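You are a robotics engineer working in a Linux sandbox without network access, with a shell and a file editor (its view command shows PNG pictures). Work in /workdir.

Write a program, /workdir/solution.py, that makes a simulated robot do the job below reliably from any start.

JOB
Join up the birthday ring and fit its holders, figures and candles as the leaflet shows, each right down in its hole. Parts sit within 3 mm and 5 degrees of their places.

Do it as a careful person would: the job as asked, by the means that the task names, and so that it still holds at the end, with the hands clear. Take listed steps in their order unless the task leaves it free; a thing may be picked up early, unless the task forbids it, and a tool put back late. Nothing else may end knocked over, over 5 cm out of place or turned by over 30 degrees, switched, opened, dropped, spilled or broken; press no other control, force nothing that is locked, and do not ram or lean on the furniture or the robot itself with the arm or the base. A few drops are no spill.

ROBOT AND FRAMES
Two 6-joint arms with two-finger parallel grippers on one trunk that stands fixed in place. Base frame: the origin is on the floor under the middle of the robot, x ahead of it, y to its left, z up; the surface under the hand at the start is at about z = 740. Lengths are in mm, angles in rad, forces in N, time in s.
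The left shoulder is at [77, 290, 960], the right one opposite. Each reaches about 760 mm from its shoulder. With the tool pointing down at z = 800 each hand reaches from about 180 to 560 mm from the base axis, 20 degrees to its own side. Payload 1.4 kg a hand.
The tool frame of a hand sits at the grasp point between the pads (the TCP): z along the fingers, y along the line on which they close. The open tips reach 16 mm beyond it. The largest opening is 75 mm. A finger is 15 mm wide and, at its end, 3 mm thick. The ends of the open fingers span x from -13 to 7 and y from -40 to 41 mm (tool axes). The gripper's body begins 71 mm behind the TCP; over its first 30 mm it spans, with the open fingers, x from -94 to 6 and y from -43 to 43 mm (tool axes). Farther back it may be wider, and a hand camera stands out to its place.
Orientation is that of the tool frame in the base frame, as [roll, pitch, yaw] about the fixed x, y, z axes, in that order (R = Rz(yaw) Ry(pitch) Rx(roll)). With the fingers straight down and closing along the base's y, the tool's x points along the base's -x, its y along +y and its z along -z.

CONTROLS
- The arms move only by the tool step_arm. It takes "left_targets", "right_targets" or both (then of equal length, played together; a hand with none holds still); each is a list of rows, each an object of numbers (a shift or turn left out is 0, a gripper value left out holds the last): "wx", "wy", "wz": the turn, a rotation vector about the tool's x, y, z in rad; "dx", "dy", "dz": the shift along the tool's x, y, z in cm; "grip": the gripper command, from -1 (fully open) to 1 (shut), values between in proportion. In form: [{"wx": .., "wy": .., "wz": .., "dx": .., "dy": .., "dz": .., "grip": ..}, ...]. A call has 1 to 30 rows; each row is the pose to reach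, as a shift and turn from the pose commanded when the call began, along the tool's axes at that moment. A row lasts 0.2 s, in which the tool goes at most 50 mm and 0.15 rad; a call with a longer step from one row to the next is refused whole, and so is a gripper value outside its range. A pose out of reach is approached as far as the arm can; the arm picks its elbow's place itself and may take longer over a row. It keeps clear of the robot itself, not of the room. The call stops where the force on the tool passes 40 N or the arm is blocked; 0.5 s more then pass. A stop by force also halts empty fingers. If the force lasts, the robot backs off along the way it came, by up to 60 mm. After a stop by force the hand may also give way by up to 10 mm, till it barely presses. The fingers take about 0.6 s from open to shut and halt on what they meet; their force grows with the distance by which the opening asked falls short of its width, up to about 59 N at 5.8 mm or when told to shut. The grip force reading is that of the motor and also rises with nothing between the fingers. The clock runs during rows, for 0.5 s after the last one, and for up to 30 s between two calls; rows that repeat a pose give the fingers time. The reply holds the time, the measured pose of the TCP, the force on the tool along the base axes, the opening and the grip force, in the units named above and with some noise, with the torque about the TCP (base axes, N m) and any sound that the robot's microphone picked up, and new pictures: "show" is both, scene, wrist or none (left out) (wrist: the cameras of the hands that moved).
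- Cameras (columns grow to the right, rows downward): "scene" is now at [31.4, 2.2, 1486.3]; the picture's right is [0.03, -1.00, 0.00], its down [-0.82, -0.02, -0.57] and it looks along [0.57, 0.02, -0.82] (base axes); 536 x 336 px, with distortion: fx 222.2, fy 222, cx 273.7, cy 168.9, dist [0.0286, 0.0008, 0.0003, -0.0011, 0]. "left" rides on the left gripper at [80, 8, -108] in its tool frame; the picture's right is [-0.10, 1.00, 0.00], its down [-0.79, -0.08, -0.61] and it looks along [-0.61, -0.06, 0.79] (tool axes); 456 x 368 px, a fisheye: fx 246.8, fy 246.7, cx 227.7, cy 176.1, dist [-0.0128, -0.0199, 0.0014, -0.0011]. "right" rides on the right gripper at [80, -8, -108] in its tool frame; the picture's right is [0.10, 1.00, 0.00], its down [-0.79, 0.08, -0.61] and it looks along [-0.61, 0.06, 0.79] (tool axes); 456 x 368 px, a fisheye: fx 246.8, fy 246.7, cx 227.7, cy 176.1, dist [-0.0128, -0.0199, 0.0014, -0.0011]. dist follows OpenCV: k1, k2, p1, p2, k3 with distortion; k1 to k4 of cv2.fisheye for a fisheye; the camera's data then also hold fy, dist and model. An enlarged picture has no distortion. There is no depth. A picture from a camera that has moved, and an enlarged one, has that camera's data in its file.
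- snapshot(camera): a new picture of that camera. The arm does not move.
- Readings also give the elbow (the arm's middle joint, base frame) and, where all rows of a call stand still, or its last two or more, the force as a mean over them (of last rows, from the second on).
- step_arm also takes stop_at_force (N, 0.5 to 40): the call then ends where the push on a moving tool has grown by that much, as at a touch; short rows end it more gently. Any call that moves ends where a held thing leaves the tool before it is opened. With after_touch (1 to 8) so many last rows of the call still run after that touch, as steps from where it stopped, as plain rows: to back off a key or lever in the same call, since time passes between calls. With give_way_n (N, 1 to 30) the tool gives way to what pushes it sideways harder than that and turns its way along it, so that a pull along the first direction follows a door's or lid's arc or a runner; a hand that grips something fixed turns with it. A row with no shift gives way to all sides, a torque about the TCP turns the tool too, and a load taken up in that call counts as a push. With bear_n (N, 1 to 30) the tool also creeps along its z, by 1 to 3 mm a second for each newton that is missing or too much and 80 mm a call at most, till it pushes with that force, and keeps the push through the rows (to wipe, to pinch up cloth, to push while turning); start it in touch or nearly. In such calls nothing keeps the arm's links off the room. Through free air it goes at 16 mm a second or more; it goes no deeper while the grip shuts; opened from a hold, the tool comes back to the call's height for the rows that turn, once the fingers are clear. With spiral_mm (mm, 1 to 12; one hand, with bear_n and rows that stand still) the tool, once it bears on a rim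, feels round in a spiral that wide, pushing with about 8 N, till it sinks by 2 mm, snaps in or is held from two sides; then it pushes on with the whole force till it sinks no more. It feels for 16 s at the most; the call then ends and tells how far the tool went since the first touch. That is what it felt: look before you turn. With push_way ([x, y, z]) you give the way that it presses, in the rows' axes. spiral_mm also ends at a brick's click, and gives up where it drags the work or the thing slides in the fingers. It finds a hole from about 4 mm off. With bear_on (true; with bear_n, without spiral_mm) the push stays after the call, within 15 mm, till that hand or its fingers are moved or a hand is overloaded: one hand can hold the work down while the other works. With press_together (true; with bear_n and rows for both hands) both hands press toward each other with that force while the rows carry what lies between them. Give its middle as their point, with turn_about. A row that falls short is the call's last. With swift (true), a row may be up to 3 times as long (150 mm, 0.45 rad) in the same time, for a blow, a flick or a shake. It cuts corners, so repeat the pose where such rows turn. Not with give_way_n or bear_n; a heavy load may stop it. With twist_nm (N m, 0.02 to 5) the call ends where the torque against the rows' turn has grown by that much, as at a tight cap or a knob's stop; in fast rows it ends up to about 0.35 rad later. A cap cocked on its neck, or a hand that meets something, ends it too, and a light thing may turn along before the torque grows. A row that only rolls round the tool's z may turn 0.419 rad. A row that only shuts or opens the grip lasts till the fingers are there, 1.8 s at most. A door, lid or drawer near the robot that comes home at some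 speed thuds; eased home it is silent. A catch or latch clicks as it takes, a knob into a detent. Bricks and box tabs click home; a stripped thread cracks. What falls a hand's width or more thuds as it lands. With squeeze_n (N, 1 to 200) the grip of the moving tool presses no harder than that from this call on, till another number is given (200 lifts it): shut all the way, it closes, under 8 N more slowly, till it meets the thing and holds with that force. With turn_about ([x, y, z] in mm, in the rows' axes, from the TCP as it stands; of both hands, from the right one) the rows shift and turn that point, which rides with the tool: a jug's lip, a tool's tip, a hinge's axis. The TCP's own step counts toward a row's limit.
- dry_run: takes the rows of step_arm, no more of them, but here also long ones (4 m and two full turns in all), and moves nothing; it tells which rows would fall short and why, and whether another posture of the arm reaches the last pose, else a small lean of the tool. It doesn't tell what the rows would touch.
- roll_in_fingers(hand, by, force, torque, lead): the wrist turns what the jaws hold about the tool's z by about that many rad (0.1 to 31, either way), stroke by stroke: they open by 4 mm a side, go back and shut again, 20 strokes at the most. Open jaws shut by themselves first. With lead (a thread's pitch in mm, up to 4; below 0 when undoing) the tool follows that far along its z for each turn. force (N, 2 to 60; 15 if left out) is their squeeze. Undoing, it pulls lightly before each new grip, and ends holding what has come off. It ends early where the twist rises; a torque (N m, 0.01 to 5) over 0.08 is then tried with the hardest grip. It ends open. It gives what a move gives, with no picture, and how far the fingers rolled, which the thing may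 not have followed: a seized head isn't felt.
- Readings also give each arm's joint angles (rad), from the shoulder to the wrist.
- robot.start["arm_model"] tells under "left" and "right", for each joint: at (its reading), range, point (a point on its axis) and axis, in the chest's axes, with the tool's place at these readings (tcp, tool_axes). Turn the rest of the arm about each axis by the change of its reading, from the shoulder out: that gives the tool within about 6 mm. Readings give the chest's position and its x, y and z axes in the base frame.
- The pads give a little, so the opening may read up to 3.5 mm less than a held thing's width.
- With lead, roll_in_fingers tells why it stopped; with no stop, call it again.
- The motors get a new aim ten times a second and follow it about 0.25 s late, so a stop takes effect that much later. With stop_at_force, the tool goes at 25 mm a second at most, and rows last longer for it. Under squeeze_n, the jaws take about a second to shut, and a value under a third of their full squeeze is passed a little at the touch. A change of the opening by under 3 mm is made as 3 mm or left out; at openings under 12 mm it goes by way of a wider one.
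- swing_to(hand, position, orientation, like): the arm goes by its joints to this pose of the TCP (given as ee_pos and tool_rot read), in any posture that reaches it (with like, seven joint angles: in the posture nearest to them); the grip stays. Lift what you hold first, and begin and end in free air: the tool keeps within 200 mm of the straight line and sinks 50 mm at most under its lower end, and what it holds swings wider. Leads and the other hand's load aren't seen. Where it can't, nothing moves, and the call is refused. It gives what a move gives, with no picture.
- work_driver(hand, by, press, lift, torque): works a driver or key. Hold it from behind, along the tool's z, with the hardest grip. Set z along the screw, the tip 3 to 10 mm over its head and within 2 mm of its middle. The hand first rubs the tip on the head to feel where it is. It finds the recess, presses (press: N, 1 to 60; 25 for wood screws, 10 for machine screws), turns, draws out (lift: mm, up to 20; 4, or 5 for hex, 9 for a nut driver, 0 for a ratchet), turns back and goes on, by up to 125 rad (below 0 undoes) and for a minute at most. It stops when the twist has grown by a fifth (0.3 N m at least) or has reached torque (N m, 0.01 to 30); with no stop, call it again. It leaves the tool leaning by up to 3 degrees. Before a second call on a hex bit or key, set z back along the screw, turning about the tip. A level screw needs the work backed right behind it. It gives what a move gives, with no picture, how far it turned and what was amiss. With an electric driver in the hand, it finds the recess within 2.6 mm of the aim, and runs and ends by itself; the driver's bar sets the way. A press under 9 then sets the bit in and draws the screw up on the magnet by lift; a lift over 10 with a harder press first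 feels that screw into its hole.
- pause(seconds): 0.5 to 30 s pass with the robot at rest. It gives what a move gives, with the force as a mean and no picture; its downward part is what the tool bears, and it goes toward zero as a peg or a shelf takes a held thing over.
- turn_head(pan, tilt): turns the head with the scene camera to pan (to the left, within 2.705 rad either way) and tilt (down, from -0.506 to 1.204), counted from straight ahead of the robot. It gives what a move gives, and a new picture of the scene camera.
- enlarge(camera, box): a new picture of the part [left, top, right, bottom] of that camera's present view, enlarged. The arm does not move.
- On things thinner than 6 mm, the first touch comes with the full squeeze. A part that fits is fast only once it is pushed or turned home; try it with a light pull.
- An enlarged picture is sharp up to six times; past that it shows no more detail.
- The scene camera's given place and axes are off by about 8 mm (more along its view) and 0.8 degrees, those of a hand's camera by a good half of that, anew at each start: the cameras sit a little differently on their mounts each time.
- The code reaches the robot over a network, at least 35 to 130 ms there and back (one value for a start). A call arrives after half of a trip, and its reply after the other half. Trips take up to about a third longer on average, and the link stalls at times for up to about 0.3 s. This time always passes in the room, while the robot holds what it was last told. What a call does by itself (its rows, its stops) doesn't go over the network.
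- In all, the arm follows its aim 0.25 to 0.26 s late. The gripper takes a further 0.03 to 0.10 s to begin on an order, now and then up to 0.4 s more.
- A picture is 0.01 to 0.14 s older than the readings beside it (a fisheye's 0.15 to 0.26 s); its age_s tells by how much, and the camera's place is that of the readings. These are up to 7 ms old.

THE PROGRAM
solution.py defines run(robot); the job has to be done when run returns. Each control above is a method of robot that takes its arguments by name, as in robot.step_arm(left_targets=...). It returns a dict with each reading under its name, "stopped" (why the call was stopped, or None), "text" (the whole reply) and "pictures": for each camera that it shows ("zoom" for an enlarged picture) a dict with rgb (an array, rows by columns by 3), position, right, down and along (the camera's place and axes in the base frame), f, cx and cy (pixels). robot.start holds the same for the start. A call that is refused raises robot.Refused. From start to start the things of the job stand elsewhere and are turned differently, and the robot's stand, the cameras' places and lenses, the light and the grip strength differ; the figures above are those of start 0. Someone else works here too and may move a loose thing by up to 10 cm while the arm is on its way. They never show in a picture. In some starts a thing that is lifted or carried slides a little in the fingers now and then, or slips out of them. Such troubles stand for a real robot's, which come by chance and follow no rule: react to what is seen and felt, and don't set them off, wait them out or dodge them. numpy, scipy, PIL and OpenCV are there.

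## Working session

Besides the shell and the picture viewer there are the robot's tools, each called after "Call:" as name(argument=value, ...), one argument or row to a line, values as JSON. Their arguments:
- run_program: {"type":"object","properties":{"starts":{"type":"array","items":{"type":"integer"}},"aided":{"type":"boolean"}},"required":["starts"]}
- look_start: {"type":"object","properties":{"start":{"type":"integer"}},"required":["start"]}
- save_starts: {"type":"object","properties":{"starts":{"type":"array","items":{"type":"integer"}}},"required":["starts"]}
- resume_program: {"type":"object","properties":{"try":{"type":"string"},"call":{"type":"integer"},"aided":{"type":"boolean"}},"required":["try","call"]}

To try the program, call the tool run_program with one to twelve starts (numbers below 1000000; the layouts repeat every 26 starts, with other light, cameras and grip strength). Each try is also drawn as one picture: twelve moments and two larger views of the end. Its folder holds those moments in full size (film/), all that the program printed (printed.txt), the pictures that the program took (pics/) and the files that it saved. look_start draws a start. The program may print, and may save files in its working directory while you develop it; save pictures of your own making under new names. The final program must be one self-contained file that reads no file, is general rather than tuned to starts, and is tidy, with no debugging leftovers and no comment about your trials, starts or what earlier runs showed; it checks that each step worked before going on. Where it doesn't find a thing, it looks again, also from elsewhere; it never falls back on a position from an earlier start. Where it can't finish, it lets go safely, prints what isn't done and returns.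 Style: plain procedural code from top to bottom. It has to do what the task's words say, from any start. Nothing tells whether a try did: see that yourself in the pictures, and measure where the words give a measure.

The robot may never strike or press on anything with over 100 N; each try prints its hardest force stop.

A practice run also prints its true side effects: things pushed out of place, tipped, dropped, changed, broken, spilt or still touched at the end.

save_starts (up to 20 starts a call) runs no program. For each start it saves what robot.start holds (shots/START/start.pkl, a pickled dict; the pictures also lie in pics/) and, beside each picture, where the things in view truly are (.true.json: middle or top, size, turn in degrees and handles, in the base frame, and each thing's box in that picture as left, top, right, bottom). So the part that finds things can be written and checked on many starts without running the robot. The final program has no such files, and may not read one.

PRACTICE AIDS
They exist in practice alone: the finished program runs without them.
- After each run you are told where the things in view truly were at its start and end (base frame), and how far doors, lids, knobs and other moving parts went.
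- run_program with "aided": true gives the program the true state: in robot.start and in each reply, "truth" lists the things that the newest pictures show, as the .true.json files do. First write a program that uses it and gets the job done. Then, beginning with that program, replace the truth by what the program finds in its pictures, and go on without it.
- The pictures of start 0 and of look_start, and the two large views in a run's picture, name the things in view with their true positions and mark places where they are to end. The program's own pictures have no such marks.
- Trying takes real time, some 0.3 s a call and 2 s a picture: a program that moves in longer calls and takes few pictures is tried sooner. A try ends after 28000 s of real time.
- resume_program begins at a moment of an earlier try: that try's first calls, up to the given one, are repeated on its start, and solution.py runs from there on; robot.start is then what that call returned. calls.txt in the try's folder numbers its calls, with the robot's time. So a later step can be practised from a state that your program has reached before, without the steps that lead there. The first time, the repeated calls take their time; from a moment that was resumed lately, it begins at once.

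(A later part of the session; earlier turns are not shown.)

Call:
run_program(
  starts=[0,1,2,3,4,5,7,8,9,10,12,13],
  aided=true,
)

```text
start 0: the program ran to its end; ended at 5 s after 9 calls; force stops 0; side effects: none; picture: runs/006_start0/film.png
truly, at the start (base frame, mm): blue ring piece middle [480.0, 205.0, 758.0], turned -90.0 degrees; orange ring piece middle [549.0, 550.0, 758.0], turned 67.0 degrees; pink ring piece middle [374.0, 563.0, 758.0], turned 106.0 degrees; candle holder middle [370.0, -2.0, 760.0], turned 1.0 degrees; birthday candle middle [535.0, 40.0, 792.0], turned -90.0 degrees; candle holder middle [398.0, -73.0, 760.0], turned 5.0 degrees; birthday candle middle [535.0, 0.0, 792.0], turned -90.0 degrees; candle holder middle [423.0, -199.0, 752.0], turned 15.0 degrees; birthday candle middle [535.0, -40.0, 792.0], turned -90.0 degrees; candle holder middle [317.0, 15.0, 760.0], turned -90.0 degrees; birthday candle middle [535.0, -80.0, 792.0], turned -90.0 degrees; candle holder middle [337.0, -86.0, 760.0], turned 38.0 degrees; birthday candle middle [535.0, -120.0, 792.0], turned -90.0 degrees; candle holder middle [319.0, -171.0, 760.0], turned 145.0 degrees; birthday candle middle [535.0, -160.0, 792.0], turned -90.0 degrees; toadstool figure middle [488.0, -63.0, 777.0], turned 0.0 degrees
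truly, at the end (base frame, mm): blue ring piece middle [480.0, 205.0, 758.0], turned -90.0 degrees; orange ring piece middle [549.0, 550.0, 758.0], turned 67.0 degrees; pink ring piece middle [374.0, 563.0, 758.0], turned 106.0 degrees; candle holder middle [370.0, -2.0, 760.0], turned 1.0 degrees; birthday candle middle [535.0, 40.0, 792.0], turned -90.0 degrees; candle holder middle [398.0, -73.0, 760.0], turned 5.0 degrees; birthday candle middle [535.0, 0.0, 792.0], turned -90.0 degrees; candle holder middle [423.0, -199.0, 752.0], turned 15.0 degrees; birthday candle middle [535.0, -40.0, 792.0], turned -90.0 degrees; candle holder middle [317.0, 15.0, 760.0], turned -90.0 degrees; birthday candle middle [535.0, -80.0, 792.0], turned -90.0 degrees; candle holder middle [337.0, -86.0, 760.0], turned 38.0 degrees; birthday candle middle [535.0, -120.0, 792.0], turned -90.0 degrees; candle holder middle [319.0, -171.0, 760.0], turned 145.0 degrees; birthday candle middle [535.0, -160.0, 792.0], turned -90.0 degrees; toadstool figure middle [488.0, -63.0, 777.0], turned 0.0 degrees

start 1: the program ran to its end; ended at 5 s after 9 calls; force stops 0; side effects: none; picture: runs/006_start1/film.png
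truly, at the start (base frame, mm): blue ring piece middle [427.0, 141.0, 758.0], turned -90.0 degrees; orange ring piece middle [523.0, 467.0, 758.0], turned -24.0 degrees; pink ring piece middle [307.0, 489.0, 758.0], turned -51.0 degrees; candle holder middle [347.0, -68.0, 760.0], turned 65.0 degrees; birthday candle middle [483.0, -24.0, 792.0], turned -90.0 degrees; candle holder middle [320.0, -119.0, 760.0], turned -16.0 degrees; birthday candle middle [483.0, -64.0, 792.0], turned -90.0 degrees; candle holder middle [324.0, -240.0, 760.0], turned 167.0 degrees; birthday candle middle [483.0, -104.0, 792.0], turned -90.0 degrees; candle holder middle [265.0, -50.0, 760.0], turned -90.0 degrees; birthday candle middle [484.0, -144.0, 792.0], turned -90.0 degrees; candle holder middle [265.0, -125.0, 760.0], turned -90.0 degrees; birthday candle middle [484.0, -184.0, 792.0], turned -90.0 degrees; candle holder middle [264.0, -180.0, 760.0], turned 67.0 degrees; birthday candle middle [484.0, -224.0, 792.0], turned -90.0 degrees; toadstool figure middle [440.0, -134.0, 777.0], turned -17.0 degrees
truly, at the end (base frame, mm): blue ring piece middle [427.0, 141.0, 758.0], turned -90.0 degrees; orange ring piece middle [523.0, 467.0, 758.0], turned -24.0 degrees; pink ring piece middle [307.0, 489.0, 758.0], turned -51.0 degrees; candle holder middle [347.0, -68.0, 760.0], turned 65.0 degrees; birthday candle middle [483.0, -24.0, 792.0], turned -90.0 degrees; candle holder middle [320.0, -119.0, 760.0], turned -16.0 degrees; birthday candle middle [483.0, -64.0, 792.0], turned -90.0 degrees; candle holder middle [324.0, -240.0, 760.0], turned 167.0 degrees; birthday candle middle [483.0, -104.0, 792.0], turned -90.0 degrees; candle holder middle [265.0, -50.0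, 760.0], turned -90.0 degrees; birthday candle middle [484.0, -144.0, 792.0], turned -90.0 degrees; candle holder middle [265.0, -125.0, 760.0], turned -90.0 degrees; birthday candle middle [484.0, -184.0, 792.0], turned -90.0 degrees; candle holder middle [264.0, -180.0, 760.0], turned 67.0 degrees; birthday candle middle [484.0, -224.0, 792.0], turned -90.0 degrees; toadstool figure middle [440.0, -134.0, 777.0], turned -17.0 degrees

start 2: the program ran to its end; ended at 5 s after 9 calls; force stops 0; side effects: none; picture: runs/006_start2/film.png
truly, at the start (base frame, mm): blue ring piece middle [480.0, 255.0, 758.0], turned -90.0 degrees; orange ring piece middle [563.0, 593.0, 758.0], turned -104.0 degrees; pink ring piece middle [318.0, 556.0, 758.0], turned -88.0 degrees; candle holder middle [385.0, 65.0, 760.0], turned -90.0 degrees; birthday candle middle [535.0, 90.0, 792.0], turned -90.0 degrees; candle holder middle [407.0, -8.0, 760.0], turned -3.0 degrees; birthday candle middle [535.0, 50.0, 792.0], turned -90.0 degrees; candle holder middle [412.0, -62.0, 760.0], turned 99.0 degrees; birthday candle middle [535.0, 10.0, 792.0], turned -90.0 degrees; candle holder middle [317.0, 65.0, 760.0], turned -90.0 degrees; birthday candle middle [535.0, -30.0, 792.0], turned -90.0 degrees; candle holder middle [348.0, 2.0, 760.0], turned -156.0 degrees; birthday candle middle [535.0, -70.0, 792.0], turned -90.0 degrees; candle holder middle [334.0, -80.0, 760.0], turned 24.0 degrees; birthday candle middle [535.0, -110.0, 792.0], turned -90.0 degrees; toadstool figure middle [460.0, -10.0, 777.0], turned -90.0 degrees
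truly, at the end (base frame, mm): blue ring piece middle [480.0, 255.0, 758.0], turned -90.0 degrees; orange ring piece middle [563.0, 593.0, 758.0], turned -104.0 degrees; pink ring piece middle [318.0, 556.0, 758.0], turned -88.0 degrees; candle holder middle [385.0, 65.0, 760.0], turned -90.0 degrees; birthday candle middle [535.0, 90.0, 792.0], turned -90.0 degrees; candle holder middle [407.0, -8.0, 760.0], turned -3.0 degrees; birthday candle middle [535.0, 50.0, 792.0], turned -90.0 degrees; candle holder middle [412.0, -62.0, 760.0], turned 99.0 degrees; birthday candle middle [535.0, 10.0, 792.0], turned -90.0 degrees; candle holder middle [317.0, 65.0, 760.0], turned -90.0 degrees; birthday candle middle [535.0, -30.0, 792.0], turned -90.0 degrees; candle holder middle [348.0, 2.0, 760.0], turned -156.0 degrees; birthday candle middle [535.0, -70.0, 792.0], turned -90.0 degrees; candle holder middle [334.0, -80.0, 760.0], turned 24.0 degrees; birthday candle middle [535.0, -110.0, 792.0], turned -90.0 degrees; toadstool figure middle [460.0, -10.0, 777.0], turned -90.0 degrees

start 3: the program ran to its end; ended at 5 s after 9 calls; force stops 0; side effects: none; picture: runs/006_start3/film.png
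truly, at the start (base frame, mm): blue ring piece middle [480.0, 205.0, 758.0], turned -90.0 degrees; orange ring piece middle [520.0, 470.0, 758.0], turned -90.0 degrees; pink ring piece middle [353.0, 562.0, 758.0], turned 119.0 degrees; candle holder middle [411.0, -4.0, 760.0], turned -10.0 degrees; birthday candle middle [535.0, 40.0, 792.0], turned -90.0 degrees; candle holder middle [385.0, -60.0, 760.0], turned -90.0 degrees; birthday candle middle [535.0, 0.0, 792.0], turned -90.0 degrees; candle holder middle [371.0, -129.0, 760.0], turned 56.0 degrees; birthday candle middle [535.0, -40.0, 792.0], turned -90.0 degrees; candle holder middle [317.0, 15.0, 760.0], turned -90.0 degrees; birthday candle middle [535.0, -80.0, 792.0], turned -90.0 degrees; candle holder middle [327.0, -52.0, 760.0], turned 1.0 degrees; birthday candle middle [535.0, -120.0, 792.0], turned -90.0 degrees; candle holder middle [338.0, -206.0, 752.0], turned 49.0 degrees; birthday candle middle [535.0, -160.0, 792.0], turned -90.0 degrees; toadstool figure middle [460.0, -60.0, 777.0], turned -90.0 degrees
truly, at the end (base frame, mm): blue ring piece middle [480.0, 205.0, 758.0], turned -90.0 degrees; orange ring piece middle [520.0, 470.0, 758.0], turned -90.0 degrees; pink ring piece middle [353.0, 562.0, 758.0], turned 119.0 degrees; candle holder middle [411.0, -4.0, 760.0], turned -10.0 degrees; birthday candle middle [535.0, 40.0, 792.0], turned -90.0 degrees; candle holder middle [385.0, -60.0, 760.0], turned -90.0 degrees; birthday candle middle [535.0, 0.0, 792.0], turned -90.0 degrees; candle holder middle [371.0, -129.0, 760.0], turned 56.0 degrees; birthday candle middle [535.0, -40.0, 792.0], turned -90.0 degrees; candle holder middle [317.0, 15.0, 760.0], turned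 -90.0 degrees; birthday candle middle [535.0, -80.0, 792.0], turned -90.0 degrees; candle holder middle [327.0, -52.0, 760.0], turned 1.0 degrees; birthday candle middle [535.0, -120.0, 792.0], turned -90.0 degrees; candle holder middle [338.0, -206.0, 752.0], turned 49.0 degrees; birthday candle middle [535.0, -160.0, 792.0], turned -90.0 degrees; toadstool figure middle [460.0, -60.0, 777.0], turned -90.0 degrees

start 4: the program ran to its end; ended at 5 s after 9 calls; force stops 0; side effects: none; picture: runs/006_start4/film.png
truly, at the start (base frame, mm): blue ring piece middle [480.0, 155.0, 758.0], turned -90.0 degrees; orange ring piece middle [520.0, 420.0, 758.0], turned -90.0 degrees; pink ring piece middle [345.0, 504.0, 758.0], turned 159.0 degrees; candle holder middle [385.0, -35.0, 760.0], turned -90.0 degrees; birthday candle middle [535.0, -10.0, 792.0], turned -90.0 degrees; candle holder middle [377.0, -86.0, 760.0], turned -38.0 degrees; birthday candle middle [535.0, -50.0, 792.0], turned -90.0 degrees; candle holder middle [403.0, -162.0, 760.0], turned 31.0 degrees; birthday candle middle [535.0, -90.0, 792.0], turned -90.0 degrees; candle holder middle [317.0, -35.0, 760.0], turned -90.0 degrees; birthday candle middle [535.0, -130.0, 792.0], turned -90.0 degrees; candle holder middle [317.0, -110.0, 760.0], turned -90.0 degrees; birthday candle middle [535.0, -170.0, 792.0], turned -90.0 degrees; candle holder middle [346.0, -250.0, 752.0], turned 61.0 degrees; birthday candle middle [535.0, -210.0, 792.0], turned -90.0 degrees; toadstool figure middle [460.0, -110.0, 777.0], turned -90.0 degrees
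truly, at the end (base frame, mm): blue ring piece middle [480.0, 155.0, 758.0], turned -90.0 degrees; orange ring piece middle [520.0, 420.0, 758.0], turned -90.0 degrees; pink ring piece middle [345.0, 504.0, 758.0], turned 159.0 degrees; candle holder middle [385.0, -35.0, 760.0], turned -90.0 degrees; birthday candle middle [535.0, -10.0, 792.0], turned -90.0 degrees; candle holder middle [377.0, -86.0, 760.0], turned -38.0 degrees; birthday candle middle [535.0, -50.0, 792.0], turned -90.0 degrees; candle holder middle [403.0, -162.0, 760.0], turned 31.0 degrees; birthday candle middle [535.0, -90.0, 792.0], turned -90.0 degrees; candle holder middle [317.0, -35.0, 760.0], turned -90.0 degrees; birthday candle middle [535.0, -130.0, 792.0], turned -90.0 degrees; candle holder middle [317.0, -110.0, 760.0], turned -90.0 degrees; birthday candle middle [535.0, -170.0, 792.0], turned -90.0 degrees; candle holder middle [346.0, -250.0, 752.0], turned 61.0 degrees; birthday candle middle [535.0, -210.0, 792.0], turned -90.0 degrees; toadstool figure middle [460.0, -110.0, 777.0], turned -90.0 degrees

start 5: the program ran to its end; ended at 6 s after 9 calls; force stops 0; side effects: none; picture: runs/006_start5/film.png
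truly, at the start (base frame, mm): blue ring piece middle [430.0, 205.0, 758.0], turned -90.0 degrees; orange ring piece middle [504.0, 549.0, 758.0], turned 14.0 degrees; pink ring piece middle [270.0, 541.0, 758.0], turned 68.0 degrees; candle holder middle [335.0, 15.0, 760.0], turned -90.0 degrees; birthday candle middle [485.0, 40.0, 792.0], turned -90.0 degrees; candle holder middle [335.0, -60.0, 760.0], turned -90.0 degrees; birthday candle middle [485.0, 0.0, 792.0], turned -90.0 degrees; candle holder middle [335.0, -135.0, 760.0], turned -90.0 degrees; birthday candle middle [485.0, -40.0, 792.0], turned -90.0 degrees; candle holder middle [267.0, 15.0, 760.0], turned -90.0 degrees; birthday candle middle [485.0, -80.0, 792.0], turned -90.0 degrees; candle holder middle [267.0, -60.0, 760.0], turned -90.0 degrees; birthday candle middle [485.0, -120.0, 792.0], turned -90.0 degrees; candle holder middle [267.0, -135.0, 760.0], turned -90.0 degrees; birthday candle middle [485.0, -160.0, 792.0], turned -90.0 degrees; toadstool figure middle [410.0, -60.0, 777.0], turned -90.0 degrees
truly, at the end (base frame, mm): blue ring piece middle [430.0, 205.0, 758.0], turned -90.0 degrees; orange ring piece middle [504.0, 549.0, 758.0], turned 14.0 degrees; pink ring piece middle [270.0, 541.0, 758.0], turned 68.0 degrees; candle holder middle [335.0, 15.0, 760.0], turned -90.0 degrees; birthday candle middle [485.0, 40.0, 792.0], turned -90.0 degrees; candle holder middle [335.0, -60.0, 760.0], turned -90.0 degrees; birthday candle middle [485.0, 0.0, 792.0], turned -90.0 degrees; candle holder middle [335.0, -135.0, 760.0], turned -90.0 degrees; birthday candle middle [485.0, -40.0, 792.0], turned -90.0 degrees; candle holder middle [267.0, 15.0, 760.0], turned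 -90.0 degrees; birthday candle middle [485.0, -80.0, 792.0], turned -90.0 degrees; candle holder middle [267.0, -60.0, 760.0], turned -90.0 degrees; birthday candle middle [485.0, -120.0, 792.0], turned -90.0 degrees; candle holder middle [267.0, -135.0, 760.0], turned -90.0 degrees; birthday candle middle [485.0, -160.0, 792.0], turned -90.0 degrees; toadstool figure middle [410.0, -60.0, 777.0], turned -90.0 degrees

start 7: the program ran to its end; ended at 6 s after 9 calls; force stops 0; side effects: none; picture: runs/006_start7/film.png
truly, at the start (base frame, mm): blue ring piece middle [480.0, 205.0, 758.0], turned -90.0 degrees; orange ring piece middle [520.0, 470.0, 758.0], turned -90.0 degrees; pink ring piece middle [401.0, 535.0, 758.0], turned -88.0 degrees; candle holder middle [382.0, -6.0, 760.0], turned -178.0 degrees; birthday candle middle [535.0, 40.0, 792.0], turned -90.0 degrees; candle holder middle [380.0, -81.0, 760.0], turned -173.0 degrees; birthday candle middle [535.0, 0.0, 792.0], turned -90.0 degrees; candle holder middle [385.0, -135.0, 760.0], turned -90.0 degrees; birthday candle middle [535.0, -40.0, 792.0], turned -90.0 degrees; candle holder middle [306.0, -11.0, 760.0], turned -45.0 degrees; birthday candle middle [535.0, -80.0, 792.0], turned -90.0 degrees; candle holder middle [317.0, -60.0, 760.0], turned -90.0 degrees; birthday candle middle [535.0, -120.0, 792.0], turned -90.0 degrees; candle holder middle [317.0, -135.0, 760.0], turned -90.0 degrees; birthday candle middle [535.0, -160.0, 792.0], turned -90.0 degrees; toadstool figure middle [488.0, -64.0, 777.0], turned 141.0 degrees
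truly, at the end (base frame, mm): blue ring piece middle [480.0, 205.0, 758.0], turned -90.0 degrees; orange ring piece middle [520.0, 470.0, 758.0], turned -90.0 degrees; pink ring piece middle [401.0, 535.0, 758.0], turned -88.0 degrees; candle holder middle [382.0, -6.0, 760.0], turned -178.0 degrees; birthday candle middle [535.0, 40.0, 792.0], turned -90.0 degrees; candle holder middle [380.0, -81.0, 760.0], turned -173.0 degrees; birthday candle middle [535.0, 0.0, 792.0], turned -90.0 degrees; candle holder middle [385.0, -135.0, 760.0], turned -90.0 degrees; birthday candle middle [535.0, -40.0, 792.0], turned -90.0 degrees; candle holder middle [306.0, -11.0, 760.0], turned -45.0 degrees; birthday candle middle [535.0, -80.0, 792.0], turned -90.0 degrees; candle holder middle [317.0, -60.0, 760.0], turned -90.0 degrees; birthday candle middle [535.0, -120.0, 792.0], turned -90.0 degrees; candle holder middle [317.0, -135.0, 760.0], turned -90.0 degrees; birthday candle middle [535.0, -160.0, 792.0], turned -90.0 degrees; toadstool figure middle [488.0, -64.0, 777.0], turned 141.0 degrees

start 8: the program ran to its end; ended at 5 s after 9 calls; force stops 0; side effects: none; picture: runs/006_start8/film.png
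truly, at the start (base frame, mm): blue ring piece middle [480.0, 255.0, 758.0], turned -90.0 degrees; orange ring piece middle [535.0, 560.0, 758.0], turned 80.0 degrees; pink ring piece middle [307.0, 575.0, 758.0], turned -126.0 degrees; candle holder middle [385.0, 65.0, 760.0], turned -90.0 degrees; birthday candle middle [535.0, 90.0, 792.0], turned -90.0 degrees; candle holder middle [404.0, 14.0, 760.0], turned -36.0 degrees; birthday candle middle [535.0, 50.0, 792.0], turned -90.0 degrees; candle holder middle [373.0, -61.0, 760.0], turned 33.0 degrees; birthday candle middle [535.0, 10.0, 792.0], turned -90.0 degrees; candle holder middle [317.0, 65.0, 760.0], turned -90.0 degrees; birthday candle middle [535.0, -30.0, 792.0], turned -90.0 degrees; candle holder middle [317.0, -10.0, 760.0], turned -90.0 degrees; birthday candle middle [535.0, -70.0, 792.0], turned -90.0 degrees; candle holder middle [319.0, -101.0, 760.0], turned 58.0 degrees; birthday candle middle [535.0, -110.0, 792.0], turned -90.0 degrees; toadstool figure middle [460.0, -10.0, 777.0], turned -90.0 degrees
truly, at the end (base frame, mm): blue ring piece middle [480.0, 255.0, 758.0], turned -90.0 degrees; orange ring piece middle [535.0, 560.0, 758.0], turned 80.0 degrees; pink ring piece middle [307.0, 575.0, 758.0], turned -126.0 degrees; candle holder middle [385.0, 65.0, 760.0], turned -90.0 degrees; birthday candle middle [535.0, 90.0, 792.0], turned -90.0 degrees; candle holder middle [404.0, 14.0, 760.0], turned -36.0 degrees; birthday candle middle [535.0, 50.0, 792.0], turned -90.0 degrees; candle holder middle [373.0, -61.0, 760.0], turned 33.0 degrees; birthday candle middle [535.0, 10.0, 792.0], turned -90.0 degrees; candle holder middle [317.0, 65.0, 760.0], turned -90.0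 degrees; birthday candle middle [535.0, -30.0, 792.0], turned -90.0 degrees; candle holder middle [317.0, -10.0, 760.0], turned -90.0 degrees; birthday candle middle [535.0, -70.0, 792.0], turned -90.0 degrees; candle holder middle [319.0, -101.0, 760.0], turned 58.0 degrees; birthday candle middle [535.0, -110.0, 792.0], turned -90.0 degrees; toadstool figure middle [460.0, -10.0, 777.0], turned -90.0 degrees

start 9: the program ran to its end; ended at 6 s after 9 calls; force stops 0; side effects: none; picture: runs/006_start9/film.png
truly, at the start (base frame, mm): blue ring piece middle [480.0, 205.0, 758.0], turned -90.0 degrees; orange ring piece middle [592.0, 453.0, 759.0], turned -91.0 degrees; pink ring piece middle [358.0, 539.0, 758.0], turned 131.0 degrees; candle holder middle [385.0, 15.0, 760.0], turned -90.0 degrees; birthday candle middle [535.0, 40.0, 792.0], turned -90.0 degrees; candle holder middle [364.0, -68.0, 760.0], turned 153.0 degrees; birthday candle middle [535.0, 0.0, 792.0], turned -90.0 degrees; candle holder middle [368.0, -143.0, 760.0], turned -120.0 degrees; birthday candle middle [535.0, -40.0, 792.0], turned -90.0 degrees; candle holder middle [317.0, 15.0, 760.0], turned -90.0 degrees; birthday candle middle [535.0, -80.0, 792.0], turned -90.0 degrees; candle holder middle [306.0, -66.0, 760.0], turned 136.0 degrees; birthday candle middle [535.0, -120.0, 792.0], turned -90.0 degrees; candle holder middle [370.0, -204.0, 752.0], turned -2.0 degrees; birthday candle middle [535.0, -160.0, 792.0], turned -90.0 degrees; toadstool figure middle [460.0, -60.0, 777.0], turned -90.0 degrees
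truly, at the end (base frame, mm): blue ring piece middle [480.0, 205.0, 758.0], turned -90.0 degrees; orange ring piece middle [592.0, 453.0, 759.0], turned -91.0 degrees; pink ring piece middle [358.0, 539.0, 758.0], turned 131.0 degrees; candle holder middle [385.0, 15.0, 760.0], turned -90.0 degrees; birthday candle middle [535.0, 40.0, 792.0], turned -90.0 degrees; candle holder middle [364.0, -68.0, 760.0], turned 153.0 degrees; birthday candle middle [535.0, 0.0, 792.0], turned -90.0 degrees; candle holder middle [368.0, -143.0, 760.0], turned -120.0 degrees; birthday candle middle [535.0, -40.0, 792.0], turned -90.0 degrees; candle holder middle [317.0, 15.0, 760.0], turned -90.0 degrees; birthday candle middle [535.0, -80.0, 792.0], turned -90.0 degrees; candle holder middle [306.0, -66.0, 760.0], turned 136.0 degrees; birthday candle middle [535.0, -120.0, 792.0], turned -90.0 degrees; candle holder middle [370.0, -204.0, 752.0], turned -2.0 degrees; birthday candle middle [535.0, -160.0, 792.0], turned -90.0 degrees; toadstool figure middle [460.0, -60.0, 777.0], turned -90.0 degrees

start 10: the program ran to its end; ended at 4 s after 9 calls; force stops 0; side effects: none; picture: runs/006_start10/film.png
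truly, at the start (base frame, mm): blue ring piece middle [474.0, 297.0, 758.0], turned -91.0 degrees; orange ring piece middle [517.0, 562.0, 758.0], turned -91.0 degrees; pink ring piece middle [378.0, 598.0, 758.0], turned 103.0 degrees; candle holder middle [369.0, 92.0, 760.0], turned 95.0 degrees; birthday candle middle [527.0, 132.0, 792.0], turned -91.0 degrees; candle holder middle [415.0, -3.0, 760.0], turned 25.0 degrees; birthday candle middle [527.0, 92.0, 792.0], turned -91.0 degrees; candle holder middle [372.0, -76.0, 760.0], turned 80.0 degrees; birthday candle middle [526.0, 52.0, 792.0], turned -91.0 degrees; candle holder middle [313.0, 93.0, 760.0], turned -31.0 degrees; birthday candle middle [526.0, 12.0, 792.0], turned -91.0 degrees; candle holder middle [308.0, 34.0, 760.0], turned -91.0 degrees; birthday candle middle [526.0, -28.0, 792.0], turned -91.0 degrees; candle holder middle [323.0, -65.0, 760.0], turned -168.0 degrees; birthday candle middle [525.0, -68.0, 792.0], turned -91.0 degrees; toadstool figure middle [478.0, 46.0, 777.0], turned 97.0 degrees
truly, at the end (base frame, mm): blue ring piece middle [474.0, 297.0, 758.0], turned -91.0 degrees; orange ring piece middle [517.0, 562.0, 758.0], turned -91.0 degrees; pink ring piece middle [378.0, 598.0, 758.0], turned 103.0 degrees; candle holder middle [369.0, 92.0, 760.0], turned 95.0 degrees; birthday candle middle [527.0, 132.0, 792.0], turned -91.0 degrees; candle holder middle [415.0, -3.0, 760.0], turned 25.0 degrees; birthday candle middle [527.0, 92.0, 792.0], turned -91.0 degrees; candle holder middle [372.0, -76.0, 760.0], turned 80.0 degrees; birthday candle middle [526.0, 52.0, 792.0], turned -91.0 degrees; candle holder middle [313.0, 93.0, 760.0], turned -31.0 degrees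; birthday candle middle [526.0, 12.0, 792.0], turned -91.0 degrees; candle holder middle [308.0, 34.0, 760.0], turned -91.0 degrees; birthday candle middle [526.0, -28.0, 792.0], turned -91.0 degrees; candle holder middle [323.0, -65.0, 760.0], turned -168.0 degrees; birthday candle middle [525.0, -68.0, 792.0], turned -91.0 degrees; toadstool figure middle [478.0, 46.0, 777.0], turned 97.0 degrees

start 12: the program ran to its end; ended at 5 s after 9 calls; force stops 0; side effects: none; picture: runs/006_start12/film.png
truly, at the start (base frame, mm): blue ring piece middle [430.0, 155.0, 758.0], turned -90.0 degrees; orange ring piece middle [501.0, 518.0, 758.0], turned 60.0 degrees; pink ring piece middle [330.0, 420.0, 758.0], turned -90.0 degrees; candle holder middle [335.0, -35.0, 760.0], turned -90.0 degrees; birthday candle middle [485.0, -10.0, 792.0], turned -90.0 degrees; candle holder middle [335.0, -110.0, 760.0], turned -90.0 degrees; birthday candle middle [485.0, -50.0, 792.0], turned -90.0 degrees; candle holder middle [342.0, -165.0, 760.0], turned -162.0 degrees; birthday candle middle [485.0, -90.0, 792.0], turned -90.0 degrees; candle holder middle [267.0, -35.0, 760.0], turned -90.0 degrees; birthday candle middle [485.0, -130.0, 792.0], turned -90.0 degrees; candle holder middle [267.0, -110.0, 760.0], turned -90.0 degrees; birthday candle middle [485.0, -170.0, 792.0], turned -90.0 degrees; candle holder middle [359.0, -253.0, 752.0], turned -34.0 degrees; birthday candle middle [485.0, -210.0, 792.0], turned -90.0 degrees; toadstool figure middle [410.0, -110.0, 777.0], turned -90.0 degrees
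truly, at the end (base frame, mm): blue ring piece middle [430.0, 155.0, 758.0], turned -90.0 degrees; orange ring piece middle [501.0, 518.0, 758.0], turned 60.0 degrees; pink ring piece middle [330.0, 420.0, 758.0], turned -90.0 degrees; candle holder middle [335.0, -35.0, 760.0], turned -90.0 degrees; birthday candle middle [485.0, -10.0, 792.0], turned -90.0 degrees; candle holder middle [335.0, -110.0, 760.0], turned -90.0 degrees; birthday candle middle [485.0, -50.0, 792.0], turned -90.0 degrees; candle holder middle [342.0, -165.0, 760.0], turned -162.0 degrees; birthday candle middle [485.0, -90.0, 792.0], turned -90.0 degrees; candle holder middle [267.0, -35.0, 760.0], turned -90.0 degrees; birthday candle middle [485.0, -130.0, 792.0], turned -90.0 degrees; candle holder middle [267.0, -110.0, 760.0], turned -90.0 degrees; birthday candle middle [485.0, -170.0, 792.0], turned -90.0 degrees; candle holder middle [359.0, -253.0, 752.0], turned -34.0 degrees; birthday candle middle [485.0, -210.0, 792.0], turned -90.0 degrees; toadstool figure middle [410.0, -110.0, 777.0], turned -90.0 degrees

start 13: the program ran to its end; ended at 5 s after 9 calls; force stops 0; side effects: none; picture: runs/006_start13/film.png
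truly, at the start (base frame, mm): blue ring piece middle [430.0, 305.0, 758.0], turned -90.0 degrees; orange ring piece middle [517.0, 634.0, 758.0], turned 167.0 degrees; pink ring piece middle [331.0, 657.0, 758.0], turned 88.0 degrees; candle holder middle [360.0, 106.0, 760.0], turned -170.0 degrees; birthday candle middle [485.0, 140.0, 792.0], turned -90.0 degrees; candle holder middle [335.0, 40.0, 760.0], turned -90.0 degrees; birthday candle middle [485.0, 100.0, 792.0], turned -90.0 degrees; candle holder middle [330.0, -17.0, 760.0], turned 52.0 degrees; birthday candle middle [485.0, 60.0, 792.0], turned -90.0 degrees; candle holder middle [280.0, 114.0, 760.0], turned -155.0 degrees; birthday candle middle [485.0, 20.0, 792.0], turned -90.0 degrees; candle holder middle [263.0, 13.0, 760.0], turned -87.0 degrees; birthday candle middle [485.0, -20.0, 792.0], turned -90.0 degrees; candle holder middle [273.0, -103.0, 752.0], turned -133.0 degrees; birthday candle middle [485.0, -60.0, 792.0], turned -90.0 degrees; toadstool figure middle [410.0, 40.0, 777.0], turned -90.0 degrees
truly, at the end (base frame, mm): blue ring piece middle [430.0, 305.0, 758.0], turned -90.0 degrees; orange ring piece middle [517.0, 634.0, 758.0], turned 167.0 degrees; pink ring piece middle [331.0, 657.0, 758.0], turned 88.0 degrees; candle holder middle [360.0, 106.0, 760.0], turned -170.0 degrees; birthday candle middle [485.0, 140.0, 792.0], turned -90.0 degrees; candle holder middle [335.0, 40.0, 760.0], turned -90.0 degrees; birthday candle middle [485.0, 100.0, 792.0], turned -90.0 degrees; candle holder middle [330.0, -17.0, 760.0], turned 52.0 degrees; birthday candle middle [485.0, 60.0, 792.0], turned -90.0 degrees; candle holder middle [280.0, 114.0, 760.0], turned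 -155.0 degrees; birthday candle middle [485.0, 20.0, 792.0], turned -90.0 degrees; candle holder middle [263.0, 13.0, 760.0], turned -87.0 degrees; birthday candle middle [485.0, -20.0, 792.0], turned -90.0 degrees; candle holder middle [273.0, -103.0, 752.0], turned -133.0 degrees; birthday candle middle [485.0, -60.0, 792.0], turned -90.0 degrees; toadstool figure middle [410.0, 40.0, 777.0], turned -90.0 degrees
```

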